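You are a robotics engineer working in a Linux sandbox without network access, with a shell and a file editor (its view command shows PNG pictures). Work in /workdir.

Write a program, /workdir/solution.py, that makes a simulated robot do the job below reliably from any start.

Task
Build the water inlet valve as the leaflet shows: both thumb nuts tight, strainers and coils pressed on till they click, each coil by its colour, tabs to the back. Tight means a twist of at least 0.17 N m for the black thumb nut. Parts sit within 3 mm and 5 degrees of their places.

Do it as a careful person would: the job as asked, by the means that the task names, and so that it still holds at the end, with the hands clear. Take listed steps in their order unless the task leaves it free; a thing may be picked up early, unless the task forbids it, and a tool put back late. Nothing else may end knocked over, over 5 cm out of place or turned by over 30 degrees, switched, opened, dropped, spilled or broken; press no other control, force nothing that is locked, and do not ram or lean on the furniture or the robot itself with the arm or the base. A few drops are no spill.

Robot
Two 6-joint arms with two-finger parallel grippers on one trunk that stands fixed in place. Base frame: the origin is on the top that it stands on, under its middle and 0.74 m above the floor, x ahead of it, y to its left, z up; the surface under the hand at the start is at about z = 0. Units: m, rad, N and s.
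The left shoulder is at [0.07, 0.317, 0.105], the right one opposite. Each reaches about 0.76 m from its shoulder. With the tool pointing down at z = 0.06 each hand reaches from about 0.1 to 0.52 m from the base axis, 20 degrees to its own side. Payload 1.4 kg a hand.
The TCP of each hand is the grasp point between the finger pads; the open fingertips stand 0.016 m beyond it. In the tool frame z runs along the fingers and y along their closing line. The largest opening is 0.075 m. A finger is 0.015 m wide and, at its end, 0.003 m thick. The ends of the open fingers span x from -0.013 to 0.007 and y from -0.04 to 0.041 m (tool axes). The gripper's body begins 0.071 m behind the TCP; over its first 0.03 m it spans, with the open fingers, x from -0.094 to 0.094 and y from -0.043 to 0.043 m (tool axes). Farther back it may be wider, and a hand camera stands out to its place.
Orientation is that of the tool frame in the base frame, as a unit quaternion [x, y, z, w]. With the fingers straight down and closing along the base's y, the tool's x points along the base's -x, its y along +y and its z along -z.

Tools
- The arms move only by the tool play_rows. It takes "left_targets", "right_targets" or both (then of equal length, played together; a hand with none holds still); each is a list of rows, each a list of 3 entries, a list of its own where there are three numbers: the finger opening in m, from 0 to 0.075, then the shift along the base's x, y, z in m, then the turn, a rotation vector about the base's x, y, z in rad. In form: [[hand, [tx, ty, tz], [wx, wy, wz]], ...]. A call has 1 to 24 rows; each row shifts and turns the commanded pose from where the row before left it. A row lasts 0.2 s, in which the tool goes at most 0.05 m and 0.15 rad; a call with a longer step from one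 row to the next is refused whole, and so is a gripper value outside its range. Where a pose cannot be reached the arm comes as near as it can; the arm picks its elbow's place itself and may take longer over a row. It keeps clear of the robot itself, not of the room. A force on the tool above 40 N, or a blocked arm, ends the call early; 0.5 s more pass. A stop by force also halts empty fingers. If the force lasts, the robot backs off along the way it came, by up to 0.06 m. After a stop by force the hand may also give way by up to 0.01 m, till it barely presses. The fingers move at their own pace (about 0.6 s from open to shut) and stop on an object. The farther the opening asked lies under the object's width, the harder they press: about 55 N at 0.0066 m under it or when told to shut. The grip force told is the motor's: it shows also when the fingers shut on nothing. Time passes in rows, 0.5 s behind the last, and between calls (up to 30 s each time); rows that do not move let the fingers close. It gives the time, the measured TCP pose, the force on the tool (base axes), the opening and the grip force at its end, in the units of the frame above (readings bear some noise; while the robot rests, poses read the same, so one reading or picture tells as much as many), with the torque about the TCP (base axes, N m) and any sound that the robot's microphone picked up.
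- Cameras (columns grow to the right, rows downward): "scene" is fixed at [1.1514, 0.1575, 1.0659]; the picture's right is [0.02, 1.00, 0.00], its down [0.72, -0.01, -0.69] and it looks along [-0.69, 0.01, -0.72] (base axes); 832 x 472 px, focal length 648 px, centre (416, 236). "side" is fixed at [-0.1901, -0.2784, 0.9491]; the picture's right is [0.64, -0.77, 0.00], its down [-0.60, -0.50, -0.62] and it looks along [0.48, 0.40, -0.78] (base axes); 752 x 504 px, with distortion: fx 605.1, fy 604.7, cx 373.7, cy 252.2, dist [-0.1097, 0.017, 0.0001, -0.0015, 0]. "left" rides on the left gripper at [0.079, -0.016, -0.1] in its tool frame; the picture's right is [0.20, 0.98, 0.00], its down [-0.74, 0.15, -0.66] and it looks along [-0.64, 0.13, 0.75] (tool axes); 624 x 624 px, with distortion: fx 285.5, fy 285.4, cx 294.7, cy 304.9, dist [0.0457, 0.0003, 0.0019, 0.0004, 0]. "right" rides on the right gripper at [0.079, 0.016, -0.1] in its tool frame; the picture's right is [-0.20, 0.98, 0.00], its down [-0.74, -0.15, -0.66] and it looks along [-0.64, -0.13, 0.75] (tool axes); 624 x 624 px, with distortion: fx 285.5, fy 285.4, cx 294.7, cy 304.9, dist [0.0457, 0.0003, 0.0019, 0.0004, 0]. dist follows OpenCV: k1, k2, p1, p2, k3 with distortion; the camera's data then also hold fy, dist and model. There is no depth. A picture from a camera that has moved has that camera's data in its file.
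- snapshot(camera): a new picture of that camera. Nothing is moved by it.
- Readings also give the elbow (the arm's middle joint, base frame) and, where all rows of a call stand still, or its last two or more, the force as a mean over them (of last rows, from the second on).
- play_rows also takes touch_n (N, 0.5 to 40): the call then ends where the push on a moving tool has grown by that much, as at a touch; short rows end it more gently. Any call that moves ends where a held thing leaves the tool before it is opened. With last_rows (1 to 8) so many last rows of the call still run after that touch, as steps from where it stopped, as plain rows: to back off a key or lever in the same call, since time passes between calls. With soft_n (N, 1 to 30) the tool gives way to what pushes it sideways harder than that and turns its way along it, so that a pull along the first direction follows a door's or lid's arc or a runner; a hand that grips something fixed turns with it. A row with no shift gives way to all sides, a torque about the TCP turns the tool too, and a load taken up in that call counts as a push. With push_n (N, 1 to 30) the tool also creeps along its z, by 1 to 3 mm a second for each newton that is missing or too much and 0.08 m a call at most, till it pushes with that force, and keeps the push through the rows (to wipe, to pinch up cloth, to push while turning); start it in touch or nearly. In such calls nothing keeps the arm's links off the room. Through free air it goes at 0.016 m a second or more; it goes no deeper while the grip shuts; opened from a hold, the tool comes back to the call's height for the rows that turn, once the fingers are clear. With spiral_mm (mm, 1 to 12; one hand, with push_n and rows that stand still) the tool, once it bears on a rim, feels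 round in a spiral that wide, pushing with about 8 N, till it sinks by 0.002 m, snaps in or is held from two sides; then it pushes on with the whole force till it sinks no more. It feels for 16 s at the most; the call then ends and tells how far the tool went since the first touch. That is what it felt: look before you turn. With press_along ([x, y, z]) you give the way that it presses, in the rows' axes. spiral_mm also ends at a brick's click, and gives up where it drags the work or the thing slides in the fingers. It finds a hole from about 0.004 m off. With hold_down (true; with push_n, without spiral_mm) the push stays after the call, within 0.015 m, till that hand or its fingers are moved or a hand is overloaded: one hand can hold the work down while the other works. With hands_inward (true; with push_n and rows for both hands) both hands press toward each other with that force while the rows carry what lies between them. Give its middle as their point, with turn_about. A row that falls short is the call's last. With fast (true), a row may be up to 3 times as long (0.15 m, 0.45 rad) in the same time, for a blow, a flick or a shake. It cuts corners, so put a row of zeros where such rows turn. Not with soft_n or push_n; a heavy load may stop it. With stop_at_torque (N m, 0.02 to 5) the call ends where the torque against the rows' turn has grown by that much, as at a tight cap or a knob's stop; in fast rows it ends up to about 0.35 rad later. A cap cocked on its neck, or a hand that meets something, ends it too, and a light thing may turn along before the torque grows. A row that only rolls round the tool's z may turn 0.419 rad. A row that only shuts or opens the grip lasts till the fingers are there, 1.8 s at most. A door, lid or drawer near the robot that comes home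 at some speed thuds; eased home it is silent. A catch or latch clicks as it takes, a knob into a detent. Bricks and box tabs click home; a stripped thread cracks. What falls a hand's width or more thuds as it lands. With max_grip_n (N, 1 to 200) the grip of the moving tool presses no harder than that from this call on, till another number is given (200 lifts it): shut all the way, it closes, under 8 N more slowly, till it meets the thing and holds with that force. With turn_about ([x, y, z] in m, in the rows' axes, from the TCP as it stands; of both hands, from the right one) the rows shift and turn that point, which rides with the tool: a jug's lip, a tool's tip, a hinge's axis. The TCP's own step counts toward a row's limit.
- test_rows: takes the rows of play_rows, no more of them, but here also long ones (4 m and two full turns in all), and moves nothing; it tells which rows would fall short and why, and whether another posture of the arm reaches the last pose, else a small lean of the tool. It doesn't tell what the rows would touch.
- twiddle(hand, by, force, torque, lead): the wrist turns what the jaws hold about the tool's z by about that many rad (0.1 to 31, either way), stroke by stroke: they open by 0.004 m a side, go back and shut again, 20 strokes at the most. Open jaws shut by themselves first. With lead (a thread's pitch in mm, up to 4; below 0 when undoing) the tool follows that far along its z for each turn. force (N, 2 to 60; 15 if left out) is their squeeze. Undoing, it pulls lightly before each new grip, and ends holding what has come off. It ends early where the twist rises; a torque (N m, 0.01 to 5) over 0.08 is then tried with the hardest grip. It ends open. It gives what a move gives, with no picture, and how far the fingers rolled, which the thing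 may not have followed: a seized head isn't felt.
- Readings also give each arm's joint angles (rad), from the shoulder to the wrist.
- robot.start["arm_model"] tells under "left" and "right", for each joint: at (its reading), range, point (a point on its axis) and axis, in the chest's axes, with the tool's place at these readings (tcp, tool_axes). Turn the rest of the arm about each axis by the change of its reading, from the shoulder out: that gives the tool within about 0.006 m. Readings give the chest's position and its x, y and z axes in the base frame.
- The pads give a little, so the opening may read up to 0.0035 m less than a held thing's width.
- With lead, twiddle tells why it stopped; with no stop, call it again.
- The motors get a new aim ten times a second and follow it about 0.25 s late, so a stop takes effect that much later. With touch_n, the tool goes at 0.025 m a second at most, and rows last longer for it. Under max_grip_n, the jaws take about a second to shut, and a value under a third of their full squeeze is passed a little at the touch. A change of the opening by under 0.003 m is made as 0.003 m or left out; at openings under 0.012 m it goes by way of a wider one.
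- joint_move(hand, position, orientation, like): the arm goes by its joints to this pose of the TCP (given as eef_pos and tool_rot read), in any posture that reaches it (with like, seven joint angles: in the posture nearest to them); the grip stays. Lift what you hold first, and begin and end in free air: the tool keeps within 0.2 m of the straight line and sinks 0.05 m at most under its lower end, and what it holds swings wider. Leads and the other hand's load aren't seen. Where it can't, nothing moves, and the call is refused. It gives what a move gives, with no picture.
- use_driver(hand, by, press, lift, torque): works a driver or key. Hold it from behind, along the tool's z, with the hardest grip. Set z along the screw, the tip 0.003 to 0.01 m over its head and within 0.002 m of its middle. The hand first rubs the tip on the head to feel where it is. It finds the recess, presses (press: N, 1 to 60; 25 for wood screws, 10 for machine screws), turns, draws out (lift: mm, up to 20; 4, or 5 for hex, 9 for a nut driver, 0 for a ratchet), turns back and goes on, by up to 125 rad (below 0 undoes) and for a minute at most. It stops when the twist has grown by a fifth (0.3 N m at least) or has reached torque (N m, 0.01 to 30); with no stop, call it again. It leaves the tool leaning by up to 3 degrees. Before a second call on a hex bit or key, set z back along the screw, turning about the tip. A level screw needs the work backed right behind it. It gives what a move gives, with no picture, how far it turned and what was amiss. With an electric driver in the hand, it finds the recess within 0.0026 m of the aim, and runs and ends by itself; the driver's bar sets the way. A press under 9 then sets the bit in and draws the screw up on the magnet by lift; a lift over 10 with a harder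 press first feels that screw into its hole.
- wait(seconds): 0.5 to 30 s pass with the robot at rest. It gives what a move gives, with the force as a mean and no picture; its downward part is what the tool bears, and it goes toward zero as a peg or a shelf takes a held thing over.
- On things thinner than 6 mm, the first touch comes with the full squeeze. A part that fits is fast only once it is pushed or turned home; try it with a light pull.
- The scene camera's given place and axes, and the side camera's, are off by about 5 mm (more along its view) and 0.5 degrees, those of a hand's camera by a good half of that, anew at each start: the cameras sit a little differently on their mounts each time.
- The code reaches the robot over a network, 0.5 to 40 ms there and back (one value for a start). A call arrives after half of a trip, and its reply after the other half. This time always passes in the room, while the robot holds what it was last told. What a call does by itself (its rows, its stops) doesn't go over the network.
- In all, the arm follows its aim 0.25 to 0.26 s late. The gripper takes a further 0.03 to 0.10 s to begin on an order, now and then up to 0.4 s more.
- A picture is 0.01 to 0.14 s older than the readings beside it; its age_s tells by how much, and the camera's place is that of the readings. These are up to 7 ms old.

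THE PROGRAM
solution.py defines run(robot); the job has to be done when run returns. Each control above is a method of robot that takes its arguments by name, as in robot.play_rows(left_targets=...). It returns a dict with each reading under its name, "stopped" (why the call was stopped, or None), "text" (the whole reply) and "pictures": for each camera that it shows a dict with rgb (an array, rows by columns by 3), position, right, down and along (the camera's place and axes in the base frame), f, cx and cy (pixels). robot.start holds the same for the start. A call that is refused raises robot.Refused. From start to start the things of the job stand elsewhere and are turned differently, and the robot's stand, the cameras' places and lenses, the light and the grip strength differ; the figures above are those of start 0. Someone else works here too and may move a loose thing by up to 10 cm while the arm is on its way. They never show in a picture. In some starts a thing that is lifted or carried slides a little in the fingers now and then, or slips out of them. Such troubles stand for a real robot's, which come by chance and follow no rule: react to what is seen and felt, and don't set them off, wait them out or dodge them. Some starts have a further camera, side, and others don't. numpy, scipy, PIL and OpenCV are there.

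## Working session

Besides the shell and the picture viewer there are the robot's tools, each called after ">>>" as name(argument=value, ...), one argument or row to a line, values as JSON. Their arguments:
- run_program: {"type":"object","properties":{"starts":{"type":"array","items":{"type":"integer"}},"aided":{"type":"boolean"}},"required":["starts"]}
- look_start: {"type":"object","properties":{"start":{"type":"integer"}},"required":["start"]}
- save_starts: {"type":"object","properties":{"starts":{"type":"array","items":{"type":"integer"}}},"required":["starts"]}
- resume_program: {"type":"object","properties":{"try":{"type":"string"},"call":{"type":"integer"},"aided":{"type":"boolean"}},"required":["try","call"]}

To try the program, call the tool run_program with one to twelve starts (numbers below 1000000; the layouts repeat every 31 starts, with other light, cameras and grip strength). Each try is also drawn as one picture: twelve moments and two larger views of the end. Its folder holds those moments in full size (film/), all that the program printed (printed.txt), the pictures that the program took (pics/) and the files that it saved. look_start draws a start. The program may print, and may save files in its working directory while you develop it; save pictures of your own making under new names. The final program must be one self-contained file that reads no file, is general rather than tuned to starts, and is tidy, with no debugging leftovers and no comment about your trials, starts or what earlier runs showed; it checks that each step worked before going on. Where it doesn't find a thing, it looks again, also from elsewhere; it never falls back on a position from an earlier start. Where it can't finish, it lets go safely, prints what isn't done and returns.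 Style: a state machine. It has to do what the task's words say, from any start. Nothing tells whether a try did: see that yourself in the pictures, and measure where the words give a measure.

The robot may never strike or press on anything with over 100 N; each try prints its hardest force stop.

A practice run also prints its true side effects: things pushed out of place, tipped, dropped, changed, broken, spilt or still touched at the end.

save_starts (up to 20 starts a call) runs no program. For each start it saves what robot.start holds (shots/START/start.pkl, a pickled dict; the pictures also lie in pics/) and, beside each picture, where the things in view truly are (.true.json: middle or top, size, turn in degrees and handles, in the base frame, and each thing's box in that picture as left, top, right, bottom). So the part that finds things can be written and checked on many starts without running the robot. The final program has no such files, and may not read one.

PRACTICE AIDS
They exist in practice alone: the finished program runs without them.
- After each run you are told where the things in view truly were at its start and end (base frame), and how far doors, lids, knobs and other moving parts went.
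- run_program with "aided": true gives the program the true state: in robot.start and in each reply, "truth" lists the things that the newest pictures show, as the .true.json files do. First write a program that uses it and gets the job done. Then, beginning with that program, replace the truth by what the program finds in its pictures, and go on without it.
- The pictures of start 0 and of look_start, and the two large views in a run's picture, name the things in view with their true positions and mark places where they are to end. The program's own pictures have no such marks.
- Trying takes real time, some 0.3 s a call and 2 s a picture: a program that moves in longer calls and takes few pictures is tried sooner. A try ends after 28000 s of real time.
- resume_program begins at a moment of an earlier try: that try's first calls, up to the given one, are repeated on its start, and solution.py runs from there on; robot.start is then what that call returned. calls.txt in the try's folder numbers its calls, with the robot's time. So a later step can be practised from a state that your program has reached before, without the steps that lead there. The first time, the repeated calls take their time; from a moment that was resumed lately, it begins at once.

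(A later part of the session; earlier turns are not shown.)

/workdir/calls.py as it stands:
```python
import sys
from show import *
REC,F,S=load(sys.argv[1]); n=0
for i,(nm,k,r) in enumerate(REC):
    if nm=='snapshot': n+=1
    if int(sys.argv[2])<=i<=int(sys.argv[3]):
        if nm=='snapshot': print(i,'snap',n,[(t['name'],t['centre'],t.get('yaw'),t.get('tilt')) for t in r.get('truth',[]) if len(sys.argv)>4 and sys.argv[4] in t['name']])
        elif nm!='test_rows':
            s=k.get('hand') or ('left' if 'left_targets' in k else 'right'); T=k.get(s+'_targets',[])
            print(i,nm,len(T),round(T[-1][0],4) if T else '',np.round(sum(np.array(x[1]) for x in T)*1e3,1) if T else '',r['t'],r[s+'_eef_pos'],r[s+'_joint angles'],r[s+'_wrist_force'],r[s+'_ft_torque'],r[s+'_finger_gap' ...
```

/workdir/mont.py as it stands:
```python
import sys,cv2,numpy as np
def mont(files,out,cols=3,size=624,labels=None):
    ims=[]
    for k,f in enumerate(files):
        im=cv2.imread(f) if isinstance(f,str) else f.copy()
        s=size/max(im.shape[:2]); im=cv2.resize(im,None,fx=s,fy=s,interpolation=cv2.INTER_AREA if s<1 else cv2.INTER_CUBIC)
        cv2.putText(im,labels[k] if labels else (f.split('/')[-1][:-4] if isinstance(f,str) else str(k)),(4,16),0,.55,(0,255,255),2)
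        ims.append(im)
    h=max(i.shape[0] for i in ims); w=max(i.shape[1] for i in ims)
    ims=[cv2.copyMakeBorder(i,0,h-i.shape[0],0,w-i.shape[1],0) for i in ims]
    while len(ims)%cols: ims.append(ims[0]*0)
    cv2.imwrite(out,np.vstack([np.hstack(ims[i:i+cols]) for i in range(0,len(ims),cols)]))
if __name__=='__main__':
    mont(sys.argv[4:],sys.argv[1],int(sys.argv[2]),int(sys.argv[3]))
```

>>> run_program(
  starts=[0,1,9,15,23,11],
  aided=true,
)

```text
start 0: the simulator could not run this start; take another

start 1: the simulator could not run this start; take another

start 9: the program ran to its end; ended at 931 s after 596 calls; force stops 0; side effects: none; picture: runs/018_start9/film.png
truly, at the start (base frame, m): valve body middle [0.232, -0.053, 0.033], turned 178.0 degrees; diaphragm middle [0.121, 0.362, 0.007], turned 71.0 degrees; guide tube middle [0.276, 0.28, 0.027], turned -90.0 degrees; diaphragm middle [0.109, 0.186, 0.007], turned -159.0 degrees; guide tube middle [0.276, 0.21, 0.027], turned -90.0 degrees; diaphragm middle [0.206, 0.14, 0.011], turned -90.0 degrees; guide tube middle [0.276, 0.14, 0.027], turned -90.0 degrees; clamp plate middle [0.304, -0.35, 0.018], turned -90.0 degrees; black thumb nut middle [0.371, -0.29, 0.011], turned -90.0 degrees; strainer middle [0.346, 0.225, 0.013], turned -90.0 degrees; black thumb nut middle [0.371, -0.37, 0.011], turned -90.0 degrees; strainer middle [0.346, 0.155, 0.013], turned -90.0 degrees; red coil middle [0.208, -0.378, 0.019], turned -126.0 degrees; white coil middle [0.226, -0.453, 0.019], turned 125.0 degrees; blue coil middle [0.21, -0.278, 0.019], turned -90.0 degrees; coil tray middle [0.284, -0.35, 0.008], turned -90.0 degrees
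truly, at the end (base frame, m): valve body middle [0.232, -0.053, 0.033], turned 178.0 degrees; diaphragm middle [0.121, 0.362, 0.007], turned 71.0 degrees; guide tube middle [0.276, 0.28, 0.027], turned -90.0 degrees; diaphragm middle [0.231, -0.068, 0.04], turned -25.0 degrees; guide tube middle [0.276, 0.21, 0.027], turned -90.0 degrees; diaphragm middle [0.277, -0.069, 0.04], turned -151.0 degrees; guide tube middle [0.276, 0.14, 0.027], turned -90.0 degrees; clamp plate middle [0.304, -0.35, 0.018], turned -90.0 degrees; black thumb nut middle [0.371, -0.29, 0.011], turned -90.0 degrees; strainer middle [0.346, 0.225, 0.013], turned -90.0 degrees; black thumb nut middle [0.371, -0.37, 0.011], turned -90.0 degrees; strainer middle [0.346, 0.155, 0.013], turned -90.0 degrees; red coil middle [0.208, -0.378, 0.019], turned -126.0 degrees; white coil middle [0.226, -0.453, 0.019], turned 125.0 degrees; blue coil middle [0.21, -0.278, 0.019], turned -90.0 degrees; coil tray middle [0.284, -0.35, 0.008], turned -90.0 degrees
Setback: no diaphragm can be brought to its seat.
Setback: no diaphragm can be brought to its seat.
Setback: no diaphragm can be brought to its seat.
Setback: no diaphragm can be brought to its seat.
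Not done: diaphragm at +46 mm, guide tube at -46 mm, guide tube at +0 mm, guide tube at +46 mm, clamp plate at +0 mm, thumb nut at -88 mm, thumb nut at +88 mm, strainer at -23 mm, strainer at +23 mm, red coil at -46 mm, white coil at +0 mm, blue coil at +46 mm

start 15: the program ran to its end; ended at 899 s after 568 calls; force stops 0; side effects: none; picture: runs/018_start15/film.png
truly, at the start (base frame, m): valve body middle [0.239, -0.077, 0.033], turned -23.0 degrees; diaphragm middle [0.201, 0.254, 0.011], turned -110.0 degrees; guide tube middle [0.276, 0.28, 0.027], turned -90.0 degrees; diaphragm middle [0.013, 0.169, 0.007], turned -59.0 degrees; guide tube middle [0.276, 0.21, 0.027], turned -90.0 degrees; diaphragm middle [0.206, 0.14, 0.011], turned -90.0 degrees; guide tube middle [0.276, 0.14, 0.027], turned -90.0 degrees; clamp plate middle [0.304, -0.35, 0.018], turned -90.0 degrees; black thumb nut middle [0.371, -0.29, 0.011], turned -90.0 degrees; strainer middle [0.346, 0.225, 0.013], turned -90.0 degrees; black thumb nut middle [0.371, -0.37, 0.011], turned -90.0 degrees; strainer middle [0.346, 0.155, 0.013], turned -90.0 degrees; red coil middle [0.21, -0.35, 0.019], turned -90.0 degrees; white coil middle [0.169, -0.453, 0.02], turned 35.0 degrees; blue coil middle [0.21, -0.278, 0.019], turned -90.0 degrees; coil tray middle [0.284, -0.35, 0.008], turned -90.0 degrees
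truly, at the end (base frame, m): valve body middle [0.239, -0.077, 0.033], turned -23.0 degrees; diaphragm middle [0.287, -0.083, 0.04], turned -105.0 degrees; guide tube middle [0.276, 0.28, 0.027], turned -90.0 degrees; diaphragm middle [0.244, -0.064, 0.04], turned 173.0 degrees; guide tube middle [0.276, 0.21, 0.027], turned -90.0 degrees; diaphragm middle [0.202, -0.046, 0.04], turned 171.0 degrees; guide tube middle [0.276, 0.14, 0.027], turned -90.0 degrees; clamp plate middle [0.304, -0.35, 0.018], turned -90.0 degrees; black thumb nut middle [0.371, -0.29, 0.011], turned -90.0 degrees; strainer middle [0.346, 0.225, 0.013], turned -90.0 degrees; black thumb nut middle [0.371, -0.37, 0.011], turned -90.0 degrees; strainer middle [0.346, 0.155, 0.013], turned -90.0 degrees; red coil middle [0.21, -0.35, 0.019], turned -90.0 degrees; white coil middle [0.169, -0.453, 0.02], turned 35.0 degrees; blue coil middle [0.21, -0.278, 0.019], turned -90.0 degrees; coil tray middle [0.284, -0.35, 0.008], turned -90.0 degrees
Setback: the diaphragm at +46 mm does not go in.
Setback: no diaphragm is to be seen.
Setback: no diaphragm is to be seen.
Setback: no diaphragm is to be seen.
Not done: diaphragm at +46 mm, guide tube at -46 mm, guide tube at +0 mm, guide tube at +46 mm, clamp plate at +0 mm, thumb nut at -88 mm, thumb nut at +88 mm, strainer at -23 mm, strainer at +23 mm, red coil at -46 mm, white coil at +0 mm, blue coil at +46 mm

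start 23: the simulator could not run this start; take another

start 11: the program ran to its end; ended at 1155 s after 769 calls; force stops 0; side effects: none; picture: runs/018_start11/film.png
truly, at the start (base frame, m): valve body middle [0.241, 0.197, 0.033], turned 24.0 degrees; diaphragm middle [0.223, 0.528, 0.011], turned -143.0 degrees; guide tube middle [0.326, 0.53, 0.027], turned -90.0 degrees; diaphragm middle [0.256, 0.46, 0.011], turned -90.0 degrees; guide tube middle [0.326, 0.46, 0.027], turned -90.0 degrees; diaphragm middle [0.256, 0.39, 0.011], turned -90.0 degrees; guide tube middle [0.326, 0.39, 0.027], turned -90.0 degrees; clamp plate middle [0.354, -0.1, 0.018], turned -90.0 degrees; black thumb nut middle [0.421, -0.04, 0.011], turned -90.0 degrees; strainer middle [0.396, 0.475, 0.013], turned -90.0 degrees; black thumb nut middle [0.421, -0.12, 0.011], turned -90.0 degrees; strainer middle [0.396, 0.405, 0.013], turned -90.0 degrees; red coil middle [0.26, -0.1, 0.019], turned -90.0 degrees; white coil middle [0.26, -0.172, 0.019], turned -90.0 degrees; blue coil middle [0.26, -0.028, 0.019], turned -90.0 degrees; coil tray middle [0.334, -0.1, 0.008], turned -90.0 degrees
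truly, at the end (base frame, m): valve body middle [0.241, 0.197, 0.033], turned 24.0 degrees; diaphragm middle [0.276, 0.229, 0.04], turned 153.0 degrees; guide tube middle [0.277, 0.229, 0.06], turned 160.0 degrees; diaphragm middle [0.235, 0.21, 0.04], turned 159.0 degrees; guide tube middle [0.234, 0.21, 0.06], turned 175.0 degrees; diaphragm middle [0.193, 0.191, 0.04], turned 175.0 degrees; guide tube middle [0.193, 0.191, 0.06], turned -170.0 degrees; clamp plate middle [0.235, 0.21, 0.053], turned 25.0 degrees; black thumb nut middle [0.421, -0.04, 0.011], turned -90.0 degrees; strainer middle [0.396, 0.475, 0.013], turned -90.0 degrees; black thumb nut middle [0.421, -0.12, 0.011], turned -90.0 degrees; strainer middle [0.396, 0.405, 0.013], turned -90.0 degrees; red coil middle [0.26, -0.1, 0.019], turned -90.0 degrees; white coil middle [0.26, -0.172, 0.019], turned -90.0 degrees; blue coil middle [0.26, -0.028, 0.019], turned -90.0 degrees; seal tray middle [0.334, 0.46, 0.007], turned -90.0 degrees
Setback: the valve is not where it was.
Setback: no clamp plate is to be seen.
Setback: no clamp plate is to be seen.
Setback: no clamp plate is to be seen.
Not done: clamp plate at +0 mm, thumb nut at -88 mm, thumb nut at +88 mm, strainer at -23 mm, strainer at +23 mm, red coil at -46 mm, white coil at +0 mm, blue coil at +46 mm
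```

```bash
cd /workdir; ls runs/018*/ | head -60; for s in 0 1 23; do tail -3 runs/018_start$s/log.txt | cut -c1-200; done; grep -v "fit#\|settle" runs/018_start11/log.txt | cut -c1-220 | tail -70
```

```text
runs/018_start0/:
log.txt
pics
printed.txt
solution.py

runs/018_start1/:
log.txt
pics
printed.txt
solution.py

runs/018_start11/:
calls.txt
film
film.png
log.txt
pics
printed.txt
rec.pkl
solution.py

runs/018_start15/:
calls.txt
film
film.png
log.txt
pics
printed.txt
rec.pkl
solution.py

runs/018_start23/:
log.txt
pics
printed.txt
solution.py

runs/018_start9/:
calls.txt
film
film.png
log.txt
pics
printed.txt
rec.pkl
solution.py
CALIBRATED right [ 0.    0.04 -0.71 -4.4   0.36  3.  ] [-18.63 -10.28  -0.51] [355.04 187.23   0.  ]
TRAYS [([330.0, -105.0], 2), ([328.0, 465.0], 90)]
PARTS [('thumb nut', [419.0, -119.0, 2.0], 0), ('blue coil', [252.0, -29.0, 5.0], -88), ('red coil', [254.0, -102.0, 4.0], -88), ('diaphragm', [164.0, 444.0, 3.0], 0), ('strainer', [393.0, 408.0, 3.0]
CALIBRATED right [ 0.   -0.34  0.17 -0.02 -1.89 -0.05] [-1.01 -7.54 -0.18] [242.05 196.28   0.  ]
TRAYS [([325.0, -103.0], 0), ([322.0, 453.0], 90)]
PARTS [('thumb nut', [415.0, -126.0, 2.0], 0), ('red coil', [250.0, -104.0, 3.0], -91), ('diaphragm', [101.0, 482.0, 1.0], 0), ('diaphragm', [250.0, 387.0, 4.0], 0), ('thumb nut', [412.0, -47.0, 3.0],
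   fit#30 valve q=0.91 n=584 at [294.15 -72.51   0.27] tilt 1.1 moved [-0.96  0.31  0.27] [0.47 0.97 0.18]
CALIBRATED left [ 0.   -0.17 -1.08 -0.55  0.24  0.42] [ 9.05  5.88 -0.32] [294.87 -73.14   0.  ]
TRAYS [([342.0, -350.0], 90), ([348.0, 210.0], 0)]
 ENTER False [ 2.24 -0.59  8.36] F [ 0.2 -0.7  0. ]
 ALIGNED [0.52 0.02 2.16] [ 0.32 -0.04 -0.08] call 205
 ENTER True [-0.24  0.11 -5.35] F [-1.   0.1  1.8]
 LOWER short -1.6 F [ 0.9 -1.9  0.1]
   truth diaphragm [-1.11 14.72 40.  ] yaw 135 tilt 0
   truth diaphragm [-47.2   14.45  40.  ] yaw 151 tilt 0
===== diaphragm at +46 mm call 214 t 339.9 left part [226.62 531.76   3.98] heading 0 lean 0 cost 0.12 place None
 TAKEN gap 0.0103 held [ 0.08  1.53 22.38] tilt 1.7
 ALIGNED [ 0.4  -0.34  2.4 ] [-0.25  0.04  0.2 ] call 252
 ENTER True [-0.5  -0.25 -7.76] F [-0.9  0.5  0.5]
 LOWER short -2.8 F [ 0.6 -0.6 -0.3]
   truth diaphragm [44.99 15.   40.  ] yaw 128 tilt 0
   truth diaphragm [-1.11 14.72 40.  ] yaw 135 tilt 0
   truth diaphragm [-47.2   14.45  40.  ] yaw 151 tilt 0
===== guide tube at -46 mm call 262 t 404.0 left part [329.75 392.54   2.96] heading 15 lean 0 cost 0.01 place None
 TAKEN gap 0.0105 held [-0.39  0.38 40.1 ] tilt 0.7
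 ALIGNED [0.58 0.02 2.47] [ 0.06 -0.2  -0.37] call 288
 ENTER True [-0.98  0.16 -5.44] F [-1.   0.4  1.7]
 LOWER short -0.1 F [ 0.1 -1.6  2.3]
 BEAR 3 True z 36.6 F [ 1.1 -0.4  6.7]
   truth guide tube [-45.88  14.96  60.  ] yaw -194 tilt 0
===== guide tube at +0 mm call 298 t 453.3 left part [329.23 462.71   3.41] heading 30 lean 0 cost 0.00 place None
 TAKEN gap 0.0107 held [-1.16  0.35 40.17] tilt 0.7
 ALIGNED [ 0.51 -0.18  2.17] [0.01 0.13 0.08] call 319
 ENTER True [-1.   -0.01 -6.19] F [-2.3  1.7  0.3]
 LOWER short -0.6 F [ 2.4 -1.8  2.5]
 BEAR 3 True z 36.1 F [-0.7  0.1  5.7]
   truth guide tube [-0.7  15.64 60.  ] yaw 151 tilt 0
   truth guide tube [-45.88  14.96  60.  ] yaw -194 tilt 0
===== guide tube at +46 mm call 329 t 498.2 left part [330.02 531.81   3.75] heading 45 lean 0 cost 0.01 place None
 TAKEN gap 0.0107 held [ 0.33  0.28 39.94] tilt 1.0
 ALIGNED [0.14 0.17 2.02] [ 0.34 -0.12 -0.33] call 360
 ENTER False [ 1.65 -0.22  6.4 ] F [0.8 0.  0.3]
 ALIGNED [0.16 0.35 2.49] [0.07 0.31 0.19] call 377
 ENTER False [1.19 0.69 5.49] F [-0.7 -0.4  0.1]
 ALIGNED [ 0.52 -0.38  2.24] [-0.27 -0.23 -0.16] call 393
 ENTER False [ 1.46 -0.49  5.37] F [ 0.2 -0.3 -0.2]
 ALIGNED [-0.04  0.25  2.43] [ 0.16  0.15 -0.15] call 401
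 ENTER False [0.62 0.17 6.31] F [ 1.2 -0.4  0.2]
 ALIGNED [0.18 0.21 3.14] [ 0.24 -0.12 -0.16] call 413
 ENTER False [1.67 0.02 7.04] F [ 0.4 -0.3  0.4]
 ALIGNED [-0.11 -0.35  1.96] [ 0.13  0.36 -0.15] call 421
 ENTER True [-1.34 -0.19 -4.52] F [-0.4  0.4  1.8]
 LOWER short -0.7 F [1.6 0.2 1.5]
 BEAR 3 True z 35.8 F [ 0.1 -0.4  5.1]
   truth guide tube [44.99 15.   60.  ] yaw 136 tilt 0
   truth guide tube [-0.7  15.64 60.  ] yaw 151 tilt 0
   truth guide tube [-45.88  14.96  60.  ] yaw -194 tilt 0
===== clamp plate at +0 mm call 436 t 630.7 right part [364.13 -97.61  11.75] heading 0 lean 0 cost 0.13 place (array([130.,   0.]), 105)
 TAKEN gap 0.0378 held [ 0.4  -0.31 12.44] tilt 1.8
 LOWER short 6.8 F [-0.5  3.3  6.6]
===== clamp plate at +0 mm call 475 t 692.3 left part [128.34   0.26   5.31] heading 180 lean 0 cost 0.01 place None
 TAKEN gap 0.0376 held [-1.65  0.29 17.28] tilt 1.0
 ALIGNED [0.03 0.38 3.16] [-0.17 -0.02 -0.05] call 515
 ENTER True [-0.9   0.39 -7.17] F [-1.3  0.9 -0.9]
 ALIGNED [0.47 0.03 1.96] [-0.08  0.16  0.05] call 524
 ENTER True [-1.17 -0.22 -8.16] F [-2.2 -0.7 -2.1]
 LOWER short -0.2 F [ 2.8 -1.3  1.3]
 BEAR 3 True z 50.7 F [-1.1  1.3  6.5]
SETBACK in check: the valve is not where it was [call 532 pic 98]
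SURVEYED 103 5
PARTS [('blue coil', [261.0, -28.0, 7.0], -90), ('red coil', [262.0, -100.0, 7.0], -89), ('thumb nut', [427.0, -39.0, 4.0], 0), ('thumb nut', [428.0, -120.0, 4.0], 0), ('white coil', [264.0, -173.0, 7.0], -88), ('straine
SETBACK in choose: no clamp plate is to be seen [call 556 pic 103]
SURVEYED 126 23
PARTS [('thumb nut', [427.0, -37.0, 2.0], 0), ('thumb nut', [429.0, -116.0, 2.0], 0), ('strainer', [400.0, 478.0, 2.0], 0), ('red coil', [265.0, -101.0, 3.0], -89), ('blue coil', [264.0, -28.0, 3.0], -89), ('strainer', [
SETBACK in choose: no clamp plate is to be seen [call 656 pic 126]
SURVEYED 151 25
PARTS [('thumb nut', [430.0, -116.0, 2.0], 0), ('red coil', [268.0, -101.0, 2.0], -90), ('strainer', [400.0, 408.0, 3.0], 0), ('blue coil', [264.0, -28.0, 3.0], -89), ('strainer', [400.0, 479.0, 3.0], 0), ('thumb nut', [
SETBACK in choose: no clamp plate is to be seen [call 766 pic 151]
calls 769 pictures 151 t 1155.4 cpu 153.032384426
```

```bash
cd /workdir && free -m; cat /sys/fs/cgroup/memory.max /sys/fs/cgroup/memory.peak /sys/fs/cgroup/memory.events 2>/dev/null; nproc; for s in 0 1 23 9 15 11; do stat -c '%y %n' runs/018_start$s/log.txt runs/018_start$s/solution.py; ls -l --time-style=full-iso runs/018_start$s/pics | sed -n '2p;$p' | cut -c30-; done; du -sh runs; df -h /workdir | tail -1
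```

```text
               total        used        free      shared  buff/cache   available
Mem:            3984         327        3674          13         205        3656
Swap:              0           0           0
2
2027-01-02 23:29:19.508334328 +0000 runs/018_start0/log.txt
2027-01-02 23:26:07.967329745 +0000 runs/018_start0/solution.py
74 1970-01-01 00:00:00.000000000 +0000 000_left.json
45 1970-01-01 00:00:00.000000000 +0000 153_right.png
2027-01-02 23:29:27.600334670 +0000 runs/018_start1/log.txt
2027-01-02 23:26:08.344293585 +0000 runs/018_start1/solution.py
71 1970-01-01 00:00:00.000000000 +0000 000_left.json
36 1970-01-01 00:00:00.000000000 +0000 152_right.png
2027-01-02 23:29:31.160334820 +0000 runs/018_start23/log.txt
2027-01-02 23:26:24.968580746 +0000 runs/018_start23/solution.py
73 1970-01-01 00:00:00.000000000 +0000 000_left.json
15 1970-01-01 00:00:00.000000000 +0000 153_left.png
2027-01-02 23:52:41.432393459 +0000 runs/018_start9/log.txt
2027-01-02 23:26:08.568086695 +0000 runs/018_start9/solution.py
75 1970-01-01 00:00:00.000000000 +0000 000_left.json
03 1970-01-01 00:00:00.000000000 +0000 630_right.png
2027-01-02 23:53:07.500394559 +0000 runs/018_start15/log.txt
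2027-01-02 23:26:07.840108644 +0000 runs/018_start15/solution.py
76 1970-01-01 00:00:00.000000000 +0000 000_left.json
24 1970-01-01 00:00:00.000000000 +0000 615_right.png
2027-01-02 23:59:40.592411139 +0000 runs/018_start11/log.txt
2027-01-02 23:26:25.360027926 +0000 runs/018_start11/solution.py
73 1970-01-01 00:00:00.000000000 +0000 000_left.json
36 1970-01-01 00:00:00.000000000 +0000 824_right.png
2.3G	runs
/dev/vda        252G  4.1G   78G   6% /
```

```bash
cd /workdir && grep -v "fit#\|settle" runs/018_start15/log.txt | cut -c1-200 | head -60; grep -v "fit#\|settle" runs/018_start9/log.txt | cut -c1-200 | head -40;  grep -v "fit#\|settle" runs/018_start11/log.txt | cut -c1-200 | head -30
```

```text
SURVEYED 21 21
CALIBRATED right [-0.   -0.27 -0.33 -0.37 -0.54 -3.76] [0.   0.   0.04] [239.56 -78.25   0.  ]
CALIBRATED left [ 0.   -0.85  0.85  0.55  0.11  1.98] [ 8.    2.11 -0.27] [231.81 -79.61   0.  ]
TRAYS [([285.0, 223.0], 0), ([280.0, -350.0], 90)]
PARTS [('diaphragm', [202.0, 255.0, 3.0], 0), ('strainer', [347.0, 153.0, 1.0], 0), ('thumb nut', [372.0, -292.0, 4.0], 0), ('strainer', [347.0, 223.0, 1.0], 0), ('blue coil', [208.0, -280.0, 6.0], -9
===== diaphragm at -46 mm call 138 t 217.3 right part [205.04 138.63   3.56] heading 165 lean 0 cost 0.24 place None
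 TAKEN gap 0.01 held [-0.53 -1.5  22.47] tilt 0.6
 ALIGNED [0.54 0.15 2.  ] [ 0.15  0.13 -0.09] call 164
 ENTER False [1.62 0.16 2.38] F [-0.4  0.4  0. ]
 ALIGNED [0.76 0.2  2.48] [ 0.28  0.08 -0.09] call 169
 ENTER True [-0.54  0.1  -7.34] F [-1.5 -2.4  0.8]
 LOWER short -3.6 F [ 2.2  1.2 -0.8]
   truth diaphragm [-46.17  14.08  40.  ] yaw 194 tilt 0
===== diaphragm at +0 mm call 179 t 276.5 right part [ 14.58 169.88   1.62] heading 195 lean 0 cost 0.30 place None
 TAKEN gap 0.01 held [-0.48 -1.49 21.79] tilt 1.0
 ALIGNED [0.53 0.41 2.23] [0.19 0.33 0.13] call 210
 ENTER False [2.38 0.44 4.42] F [ 1.1 -0.4  0. ]
 ALIGNED [0.59 0.4  1.85] [0.51 0.06 0.14] call 226
 ENTER False [1.45 0.48 4.45] F [0.6 0.  0.4]
 ALIGNED [0.15 0.42 2.32] [ 0.34  0.3  -0.36] call 235
 ENTER False [0.54 0.47 5.04] F [ 1.3  1.3 -0.1]
 ALIGNED [0.55 0.4  2.81] [ 0.13  0.35 -0.35] call 244
 ENTER True [-0.61  0.39 -8.13] F [-1.4 -2.2  0.6]
 LOWER short -3.7 F [2.3 1.8 1. ]
   truth diaphragm [-0.48 13.92 40.  ] yaw 196 tilt 0
   truth diaphragm [-46.17  14.08  40.  ] yaw 194 tilt 0
===== diaphragm at +46 mm call 260 t 384.1 left part [202.38 255.45   2.68] heading 0 lean 0 cost 0.03 place (array([230.,  40.]), 0)
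 TAKEN gap 0.01 held [-0.31  1.7  21.22] tilt 1.1
 LOWER short 0.7 F [ 0.  -0.5  2. ]
===== diaphragm at +46 mm call 286 t 426.8 right part [229.47  40.53  -0.8 ] heading 60 lean 0 cost 0.02 place None
 TAKEN gap 0.01 held [ 0.02  0.32 22.46] tilt 1.8
 ALIGNED [0.23 0.41 2.75] [ 0.2  -0.29 -0.07] call 312
 ENTER False [ 1.39  0.46 -0.62] F [-0.4 -0.3  0. ]
 ALIGNED [0.06 0.23 2.92] [ 0.01 -0.18 -0.06] call 325
 ENTER False [0.07 0.31 4.05] F [0.8 0.6 0.3]
 ALIGNED [0.96 0.06 3.99] [ 0.11 -0.27 -0.06] call 330
 ENTER False [0.31 0.02 1.94] F [ 0.3 -0.1  0.1]
 ALIGNED [0.32 0.09 2.04] [-0.38 -0.05 -0.07] call 342
 ENTER False [0.39 0.09 2.83] F [ 0.3 -0.1 -0.4]
 ALIGNED [ 0.32 -0.2   2.24] [-0.15 -0.07 -0.07] call 358
 ENTER False [ 0.74 -0.18  2.07] F [ 0.6  0.4 -0.6]
 ALIGNED [ 0.43 -0.43  2.5 ] [-0.37 -0.37 -0.06] call 368
 ENTER False [ 0.09 -0.47  1.95] F [-0.3  0.5  0.1]
SETBACK in insert: the diaphragm at +46 mm does not go in [call 372 pic 69]
SURVEYED 72 3
PARTS [('blue coil', [207.0, -279.0, 7.0], -90)]
SETBACK in choose: no diaphragm is to be seen [call 392 pic 72]
SURVEYED 91 19
PARTS [('blue coil', [207.0, -281.0, 6.0], -90), ('thumb nut', [372.0, -293.0, 4.0], 0), ('strainer', [346.0, 228.0, 1.0], 0), ('thumb nut', [371.0, -373.0, 5.0], 0), ('strainer', [346.0, 157.0, 1.0],
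SETBACK in choose: no diaphragm is to be seen [call 477 pic 91]
SURVEYED 110 19
PARTS [('blue coil', [208.0, -280.0, 6.0], -90), ('thumb nut', [372.0, -293.0, 4.0], 0), ('thumb nut', [371.0, -373.0, 3.0], 0), ('white coil', [172.0, -457.0, 6.0], 36), ('strainer', [346.0, 227.0, 1
SETBACK in choose: no diaphragm is to be seen [call 565 pic 110]
calls 568 pictures 110 t 898.9 cpu 146.040662706
SURVEYED 24 24
CALIBRATED right [ 0.   -0.69  1.29  3.16 -0.09 -1.12] [0.   0.   0.39] [212.82 -52.48   0.  ]
CALIBRATED left [ 0.   -0.29 -0.14 -1.46  0.54  2.35] [-25.8    1.28   0.89] [238.01 -56.37   0.  ]
TRAYS [([258.0, 218.0], 92), ([262.0, -342.0], 0)]
PARTS [('blue coil', [186.0, -280.0, 4.0], -89), ('red coil', [185.0, -377.0, 4.0], -125), ('thumb nut', [350.0, -290.0, 2.0], 0), ('thumb nut', [351.0, -369.0, 2.0], 0), ('strainer', [324.0, 231.0, 1
===== diaphragm at -46 mm call 148 t 248.4 right part [184.47 139.65   4.07] heading 150 lean 0 cost 0.18 place None
 TAKEN gap 0.0102 held [-0.16 -1.76 21.17] tilt 1.3
 ALIGNED [ 0.16 -0.29  2.24] [ 0.05  0.16 -0.07] call 175
 ENTER True [-0.56 -0.35 -5.9 ] F [-3.3 -2.4  0.4]
 LOWER short -3.5 F [2.8 3.2 0. ]
   truth diaphragm [-45.53  14.42  40.  ] yaw -329 tilt 0
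===== diaphragm at +0 mm call 201 t 314.1 left part [ 86.81 183.7    2.73] heading 330 lean 0 cost 0.06 place (array([370., -20.]), 90)
 TAKEN gap 0.0102 held [-0.68  1.61 21.16] tilt 0.9
 LOWER short 2.4 F [-4.1  2.5  1.1]
===== diaphragm at +0 mm call 230 t 364.5 right part [370.14 -21.01   0.89] heading 315 lean 0 cost 0.00 place None
 TAKEN gap 0.0102 held [ 0.2  -1.68 22.47] tilt 0.3
 ALIGNED [ 0.41 -0.19  2.12] [ 0.03  0.37 -0.35] call 256
 ENTER True [-0.13  0.02 -8.27] F [-2.  -1.4  0.4]
 LOWER short -3.7 F [ 0.9  1.4 -1.1]
   truth diaphragm [ 0.48 15.03 40.  ] yaw -203 tilt 0
   truth diaphragm [-45.53  14.42  40.  ] yaw -329 tilt 0
SETBACK in choose: no diaphragm can be brought to its seat [call 279 pic 50]
SURVEYED 70 20
PARTS [('red coil', [186.0, -380.0, 3.0], -125), ('thumb nut', [351.0, -372.0, 2.0], 0), ('thumb nut', [349.0, -291.0, 2.0], 0), ('guide tube', [253.0, 140.0, 4.0], 0), ('strainer', [325.0, 158.0, 3.0
SETBACK in choose: no diaphragm can be brought to its seat [call 386 pic 70]
SURVEYED 90 20
PARTS [('blue coil', [189.0, -277.0, 3.0], -88), ('red coil', [184.0, -377.0, 4.0], -125), ('thumb nut', [349.0, -368.0, 3.0], 0), ('thumb nut', [354.0, -290.0, 3.0], 0), ('strainer', [324.0, 159.0, 3
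SETBACK in choose: no diaphragm can be brought to its seat [call 490 pic 90]
SURVEYED 111 21
PARTS [('thumb nut', [349.0, -371.0, 2.0], 0), ('strainer', [323.0, 230.0, 2.0], 0), ('red coil', [183.0, -379.0, 2.0], -126), ('thumb nut', [347.0, -292.0, 2.0], 0), ('blue coil', [189.0, -277.0, 3.0
SETBACK in choose: no diaphragm can be brought to its seat [call 596 pic 111]
calls 596 pictures 111 t 925.4 cpu 164.419019165
SURVEYED 21 21
CALIBRATED left [-0.   -0.9   0.   -1.47  0.17 -1.41] [-0.   -0.   -0.03] [245.92 197.27   0.  ]
CALIBRATED right [ 0.   -0.66  1.11 -0.21 -0.65  2.05] [13.95 -9.22  0.18] [236.79 200.95   0.  ]
TRAYS [([342.0, -103.0], 0), ([335.0, 462.0], 90)]
PARTS [('thumb nut', [428.0, -37.0, 2.0], 0), ('red coil', [266.0, -101.0, 3.0], -89), ('blue coil', [265.0, -29.0, 4.0], -90), ('thumb nut', [430.0, -120.0, 2.0], 0), ('strainer', [401.0, 477.0, 2.0]
===== diaphragm at -46 mm call 139 t 238.8 left part [260.47 391.38   4.14] heading 30 lean 0 cost 0.02 place None
 TAKEN gap 0.0103 held [ 0.13  1.59 21.79] tilt 1.0
 ALIGNED [ 1.02 -0.17  2.82] [ 0.1  -0.1  -0.02] call 164
 ENTER True [ 0.08 -0.08 -7.18] F [-1.9 -1.1  2. ]
 LOWER short -1.3 F [ 0.4 -1.   0.7]
   truth diaphragm [-47.2   14.45  40.  ] yaw 151 tilt 0
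===== diaphragm at +0 mm call 174 t 284.7 left part [260.19 463.39   3.28] heading 45 lean 0 cost 0.02 place None
 TAKEN gap 0.0103 held [-0.45  1.56 21.63] tilt 1.3
 ALIGNED [ 0.61 -0.42  2.7 ] [ 0.17 -0.22 -0.09] call 197
 ENTER False [ 2.24 -0.59  8.36] F [ 0.2 -0.7  0. ]
 ALIGNED [0.52 0.02 2.16] [ 0.32 -0.04 -0.08] call 205
 ENTER True [-0.24  0.11 -5.35] F [-1.   0.1  1.8]
 LOWER short -1.6 F [ 0.9 -1.9  0.1]
   truth diaphragm [-1.11 14.72 40.  ] yaw 135 tilt 0
   truth diaphragm [-47.2   14.45  40.  ] yaw 151 tilt 0
===== diaphragm at +46 mm call 214 t 339.9 left part [226.62 531.76   3.98] heading 0 lean 0 cost 0.12 place None
 TAKEN gap 0.0103 held [ 0.08  1.53 22.38] tilt 1.7
 ALIGNED [ 0.4  -0.34  2.4 ] [-0.25  0.04  0.2 ] call 252
 ENTER True [-0.5  -0.25 -7.76] F [-0.9  0.5  0.5]
 LOWER short -2.8 F [ 0.6 -0.6 -0.3]
   truth diaphragm [44.99 15.   40.  ] yaw 128 tilt 0
   truth diaphragm [-1.11 14.72 40.  ] yaw 135 tilt 0
   truth diaphragm [-47.2   14.45  40.  ] yaw 151 tilt 0
===== guide tube at -46 mm call 262 t 404.0 left part [329.75 392.54   2.96] heading 15 lean 0 cost 0.01 place None
 TAKEN gap 0.0105 held [-0.39  0.38 40.1 ] tilt 0.7
```

```bash
cd /workdir && grep "fit#\(6[0-9]\|59\) \|ENTER\|ALIGNED" runs/018_start15/log.txt | tail -52 | cut -c1-150; python show.py 018_start15 60,62 3 150,200,430,480
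```

```text
 ALIGNED [0.54 0.15 2.  ] [ 0.15  0.13 -0.09] call 164
 ENTER False [1.62 0.16 2.38] F [-0.4  0.4  0. ]
 ALIGNED [0.76 0.2  2.48] [ 0.28  0.08 -0.09] call 169
 ENTER True [-0.54  0.1  -7.34] F [-1.5 -2.4  0.8]
 ALIGNED [0.53 0.41 2.23] [0.19 0.33 0.13] call 210
 ENTER False [2.38 0.44 4.42] F [ 1.1 -0.4  0. ]
 ALIGNED [0.59 0.4  1.85] [0.51 0.06 0.14] call 226
 ENTER False [1.45 0.48 4.45] F [0.6 0.  0.4]
 ALIGNED [0.15 0.42 2.32] [ 0.34  0.3  -0.36] call 235
 ENTER False [0.54 0.47 5.04] F [ 1.3  1.3 -0.1]
 ALIGNED [0.55 0.4  2.81] [ 0.13  0.35 -0.35] call 244
 ENTER True [-0.61  0.39 -8.13] F [-1.4 -2.2  0.6]
   fit#59 diaphragm q=0.48 n=54 at [284.92 -82.37  53.46] tilt 0.0 moved [-0.24  0.05 -0.1 ] [0.03 0.04 0.  ]
   fit#59 valve q=0.84 n=505 at [238.63 -77.46  -0.87] tilt 0.4 moved [ 0.63  0.56 -0.87] [ 0.17  0.32 -0.03]
   fit#60 diaphragm q=0.48 n=54 at [287.42 -81.55  44.71] tilt 0.3 moved [ 0.07 -0.08 -0.01] [ 0.02 -0.   -0.  ]
   fit#60 valve q=0.82 n=499 at [239.   -77.84  -0.74] tilt 0.4 moved [ 0.37 -0.39 -0.74] [0.07 0.34 0.  ]
 ALIGNED [0.23 0.41 2.75] [ 0.2  -0.29 -0.07] call 312
 ENTER False [ 1.39  0.46 -0.62] F [-0.4 -0.3  0. ]
   fit#61 diaphragm q=0.46 n=54 at [287.85 -80.61  41.21] tilt 0.3 moved [-0.3   0.02 -0.14] [ 0.03  0.01 -0.  ]
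   fit#61 valve q=0.83 n=492 at [239.01 -78.06  -0.7 ] tilt 0.3 moved [ 0.01 -0.22 -0.7 ] [0.06 0.29 0.02]
   fit#62 diaphragm q=0.48 n=54 at [287.91 -81.99  45.03] tilt 0.1 moved [ 0.09 -0.14  0.07] [ 0.01  0.   -0.  ]
   fit#62 valve q=0.83 n=498 at [239.37 -78.23  -0.76] tilt 0.2 moved [ 0.36 -0.17 -0.76] [-0.02  0.24 -0.01]
 ALIGNED [0.06 0.23 2.92] [ 0.01 -0.18 -0.06] call 325
 ENTER False [0.07 0.31 4.05] F [0.8 0.6 0.3]
   fit#63 diaphragm q=0.47 n=54 at [287.89 -81.85  46.04] tilt 0.1 moved [ 0.11 -0.06 -0.04] [0.02 0.01 0.  ]
   fit#63 valve q=0.84 n=501 at [239.24 -78.18  -0.7 ] tilt 0.3 moved [-0.13  0.05 -0.7 ] [ 0.01  0.25 -0.  ]
 ALIGNED [0.96 0.06 3.99] [ 0.11 -0.27 -0.06] call 330
 ENTER False [0.31 0.02 1.94] F [ 0.3 -0.1  0.1]
   fit#64 diaphragm q=0.34 n=54 at [287.24 -82.46  44.01] tilt 0.4 moved [-0.1  -0.2  -0.02] [-0.02 -0.01  0.  ]
   fit#64 valve q=0.83 n=489 at [239.15 -78.29  -0.69] tilt 0.3 moved [-0.1  -0.11 -0.69] [-0.06  0.28  0.02]
   fit#65 diaphragm q=0.44 n=54 at [287.54 -83.15  43.89] tilt 0.5 moved [-0.21 -0.26 -0.04] [-0.03  0.01  0.  ]
   fit#65 valve q=0.82 n=489 at [239.29 -78.41  -0.88] tilt 0.3 moved [ 0.15 -0.12 -0.88] [-0.04  0.28 -0.03]
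 ALIGNED [0.32 0.09 2.04] [-0.38 -0.05 -0.07] call 342
 ENTER False [0.39 0.09 2.83] F [ 0.3 -0.1 -0.4]
   fit#66 diaphragm q=0.38 n=54 at [287.79 -83.    44.67] tilt 0.5 moved [-0.   -0.16 -0.04] [ 0.02  0.02 -0.  ]
   fit#66 valve q=0.83 n=489 at [239.36 -78.33  -0.52] tilt 0.2 moved [ 0.07  0.08 -0.52] [-0.01  0.23 -0.01]
   fit#67 diaphragm q=0.48 n=54 at [288.11 -81.78  44.21] tilt 0.3 moved [-0.01 -0.11  0.03] [ 0.01  0.02 -0.  ]
   fit#67 valve q=0.82 n=500 at [239.25 -78.28  -0.82] tilt 0.3 moved [-0.11  0.05 -0.82] [-0.    0.28  0.01]
 ALIGNED [ 0.32 -0.2   2.24] [-0.15 -0.07 -0.07] call 358
 ENTER False [ 0.74 -0.18  2.07] F [ 0.6  0.4 -0.6]
   fit#68 diaphragm q=0.45 n=54 at [288.28 -81.44  43.97] tilt 0.2 moved [-0.12 -0.07 -0.04] [ 0.04  0.   -0.  ]
   fit#68 valve q=0.83 n=500 at [239.3  -78.23  -0.68] tilt 0.3 moved [ 0.05  0.05 -0.68] [ 0.01  0.28 -0.01]
   fit#69 diaphragm q=0.39 n=54 at [287.99 -82.97  44.39] tilt 0.3 moved [-0.29  0.1  -0.11] [ 0.07  0.05 -0.  ]
   fit#69 valve q=0.83 n=495 at [239.1  -78.09  -0.71] tilt 0.3 moved [-0.2   0.14 -0.71] [ 0.    0.33 -0.  ]
 ALIGNED [ 0.43 -0.43  2.5 ] [-0.37 -0.37 -0.06] call 368
 ENTER False [ 0.09 -0.47  1.95] F [-0.3  0.5  0.1]
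```

View /workdir/v/s.png

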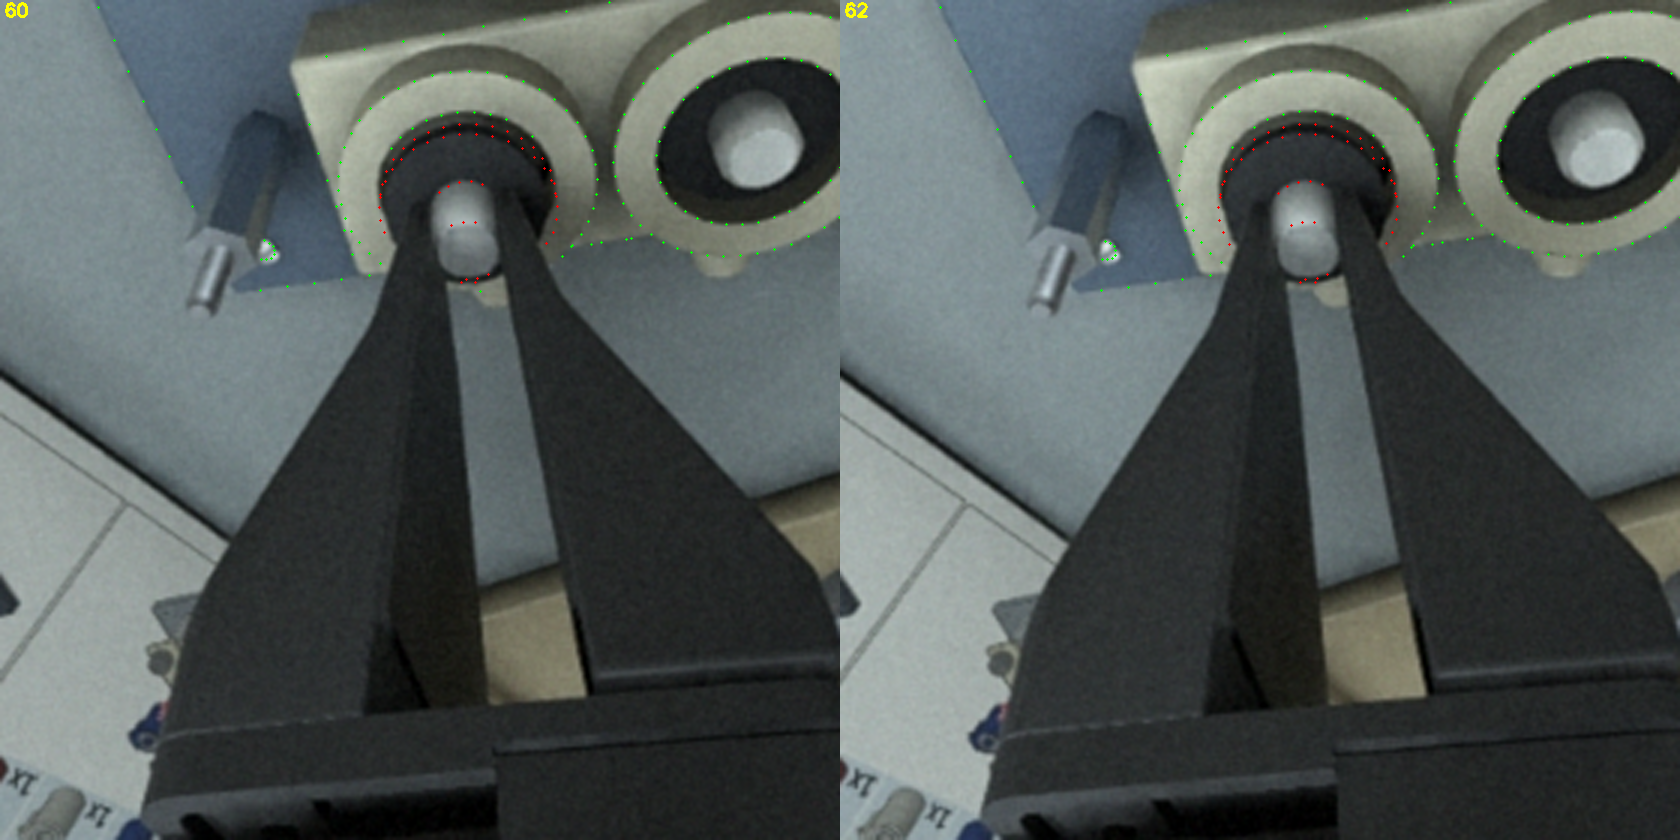

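```bash
cd /workdir; python calls.py 018_start15 312 315 | cut -c1-200; python calls.py 018_start15 324 333 | cut -c1-200; python calls.py 018_start15 368 378 | cut -c1-200; grep -n "fit#5[5-9] " runs/018_start15/log.txt | cut -c1-150; python show.py 018_start15 56,57,58,59 4 230,220,380,350
```

```text
312 snap 60 []
313 play_rows 6 0.0 [ -1.4  -1.2 -12.1] 467.7 [0.2851, -0.0834, 0.0643] [0.824, 0.34, 0.0, 1.669, 1.138, 1.604, -0.283] [-3.3, -4.1, 1.8] [-0.04, 0.08, 0.0] 0.01 55.0 []
314 play_rows 3 0.0 [-0.3 -0.4 -3. ] 469.0 [0.2857, -0.0827, 0.0634] [0.824, 0.347, 0.0, 1.665, 1.138, 1.604, -0.283] [-3.0, -2.3, 2.8] [-0.14, 0.05, 0.03] 0.01 55.0 []
315 play_rows 2 0.0 [ 2.   2.2 21.3] 470.1 [0.2863, -0.0822, 0.0659] [0.824, 0.34, 0.0, 1.663, 1.138, 1.604, -0.283] [0.0, 0.6, -3.6] [0.06, -0.01, -0.02] 0.01 55.1 []
324 play_rows 1 0.0 [0. 0. 0.] 480.4 [0.2852, -0.0825, 0.0691] [0.826, 0.33, 0.0, 1.663, 1.143, 1.606, -0.283] [-1.5, -1.2, -1.4] [0.02, 0.0, 0.0] 0.01 55.3 []
325 snap 62 []
326 play_rows 6 0.0 [ -1.2  -1.7 -12.2] 482.7 [0.285, -0.0833, 0.0645] [0.824, 0.346, 0.0, 1.663, 1.143, 1.606, -0.283] [-3.7, -2.8, 2.2] [0.02, -0.02, 0.0] 0.01 55.0 []
327 play_rows 3 0.0 [-0.3 -0.4 -3. ] 484.1 [0.2846, -0.0829, 0.0643] [0.827, 0.346, 0.0, 1.663, 1.143, 1.606, -0.283] [-3.6, -3.4, 5.2] [0.04, 0.03, 0.01] 0.01 54.4 []
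328 play_rows 2 0.0 [ 2.   2.2 21.4] 485.2 [0.2853, -0.0824, 0.0704] [0.826, 0.326, 0.0, 1.663, 1.143, 1.606, -0.283] [4.9, 5.2, 1.3] [0.0, 0.02, -0.02] 0.01 55.2 []
329 joint_move 0   486.1 [0.2853, -0.0826, 0.0702] [0.826, 0.326, 0.0, 1.663, 1.145, 1.606, -0.283] [0.8, 0.6, 0.3] [-0.02, 0.02, -0.04] 0.01 54.9 []
330 snap 63 []
331 play_rows 6 0.0 [ -1.4  -1.7 -13.9] 488.4 [0.2845, -0.0831, 0.0647] [0.826, 0.346, 0.0, 1.663, 1.145, 1.606, -0.283] [-3.0, -4.2, 2.1] [0.0, 0.0, 0.02] 0.01 55.1 []
332 play_rows 3 0.0 [-0.3 -0.4 -3. ] 489.7 [0.2848, -0.0834, 0.0645] [0.824, 0.347, 0.0, 1.663, 1.145, 1.606, -0.283] [-4.5, -4.2, 4.2] [-0.02, 0.03, -0.02] 0.01 55.1 []
333 play_rows 2 0.0 [ 2.1  2.3 22.5] 490.8 [0.2853, -0.0832, 0.0679] [0.824, 0.335, 0.0, 1.662, 1.145, 1.606, -0.283] [3.4, 3.4, -0.8] [-0.01, 0.01, 0.01] 0.01 55.1 []
368 snap 69 []
369 play_rows 6 0.0 [ -1.1  -1.4 -12.3] 532.5 [0.2858, -0.0848, 0.0646] [0.824, 0.344, 0.0, 1.665, 1.143, 1.613, -0.283] [-2.5, -3.0, 2.8] [0.06, -0.04, 0.0] 0.01 55.1 []
370 play_rows 3 0.0 [-0.3 -0.4 -3. ] 533.9 [0.2854, -0.0845, 0.0644] [0.826, 0.346, 0.0, 1.665, 1.143, 1.613, -0.283] [-4.1, -3.5, 3.3] [0.04, 0.05, 0.01] 0.01 55.3 []
371 play_rows 2 0.0 [ 2.   2.2 21. ] 535.0 [0.2854, -0.0837, 0.0682] [0.826, 0.333, 0.0, 1.663, 1.145, 1.613, -0.283] [2.8, 3.7, -0.6] [0.0, 0.02, -0.02] 0.01 53.9 []
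372 joint_move 0   536.0 [0.2854, -0.0838, 0.0681] [0.826, 0.333, 0.0, 1.663, 1.145, 1.613, -0.283] [-0.3, 0.5, 0.1] [0.02, -0.01, 0.0] 0.01 54.6 []
373 play_rows 1 0.0 [ 0.  -0.1 -0.1] 537.0 [0.2854, -0.0838, 0.068] [0.826, 0.333, 0.0, 1.663, 1.145, 1.613, -0.283] [-0.1, -0.5, -0.5] [0.03, 0.03, 0.02] 0.01 55.3 []
374 play_rows 1 0.0325 [0. 0. 0.] 538.1 [0.2854, -0.0839, 0.068] [0.826, 0.333, 0.0, 1.663, 1.145, 1.613, -0.283] [-0.3, -0.1, -0.1] [-0.02, -0.02, 0.01] 0.0319 0.0 []
375 joint_move 0   539.1 [0.2854, -0.0839, 0.068] [0.826, 0.333, 0.0, 1.663, 1.145, 1.613, -0.283] [0.6, 0.0, -0.3] [-0.02, 0.0, -0.04] 0.0319 0.1 []
376 play_rows 9 0.0325 [-0.1 -0.1 29.5] 541.7 [0.2867, -0.0837, 0.0931] [0.824, 0.333, 0.0, 1.566, 1.255, 1.613, -0.283] [0.0, 0.1, -1.2] [0.05, -0.05, 0.0] 0.0319 0.1 []
377 joint_move 0   542.6 [0.2867, -0.0836, 0.0929] [0.824, 0.335, 0.0, 1.566, 1.253, 1.613, -0.283] [0.1, 0.1, 0.3] [0.02, -0.01, 0.01] 0.0319 0.1 []
378 play_rows 24 0.0325 [  -4.2 -366.9   57.6] 548.2 [0.2819, -0.4489, 0.1494] [-0.597, 0.072, 0.0, 1.644, 1.339, 1.58, 0.063] [0.3, 0.8, -1.4] [0.0, -0.02, 0.03] 0.0319 0.2 []
90:   fit#55 diaphragm q=0.60 n=50 at [230.12  41.44  24.92] tilt 0.5 moved [ 0.01 -0.   -0.02] [ 0.04  0.03 -0.  ]
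94:   fit#56 diaphragm q=0.88 n=90 at [230.28  37.94  -0.84] tilt 0.9 moved [ 0.34  0.28 -0.04] [-0.04  0.9   0.  ]
95:   fit#57 diaphragm q=0.80 n=90 at [230.07  38.21  -0.91] tilt 1.2 moved [ 0.53  0.38 -0.07] [ 0.44  0.19 -0.01]
97:   fit#58 diaphragm q=0.45 n=54 at [229.38  38.35  16.5 ] tilt 1.8 moved [ 0.23  0.67 -0.85] [ 0.44  0.34 -0.01]
99:   fit#59 diaphragm q=0.48 n=54 at [284.92 -82.37  53.46] tilt 0.0 moved [-0.24  0.05 -0.1 ] [0.03 0.04 0.  ]
100:   fit#59 valve q=0.84 n=505 at [238.63 -77.46  -0.87] tilt 0.4 moved [ 0.63  0.56 -0.87] [ 0.17  0.32 -0.03]
```

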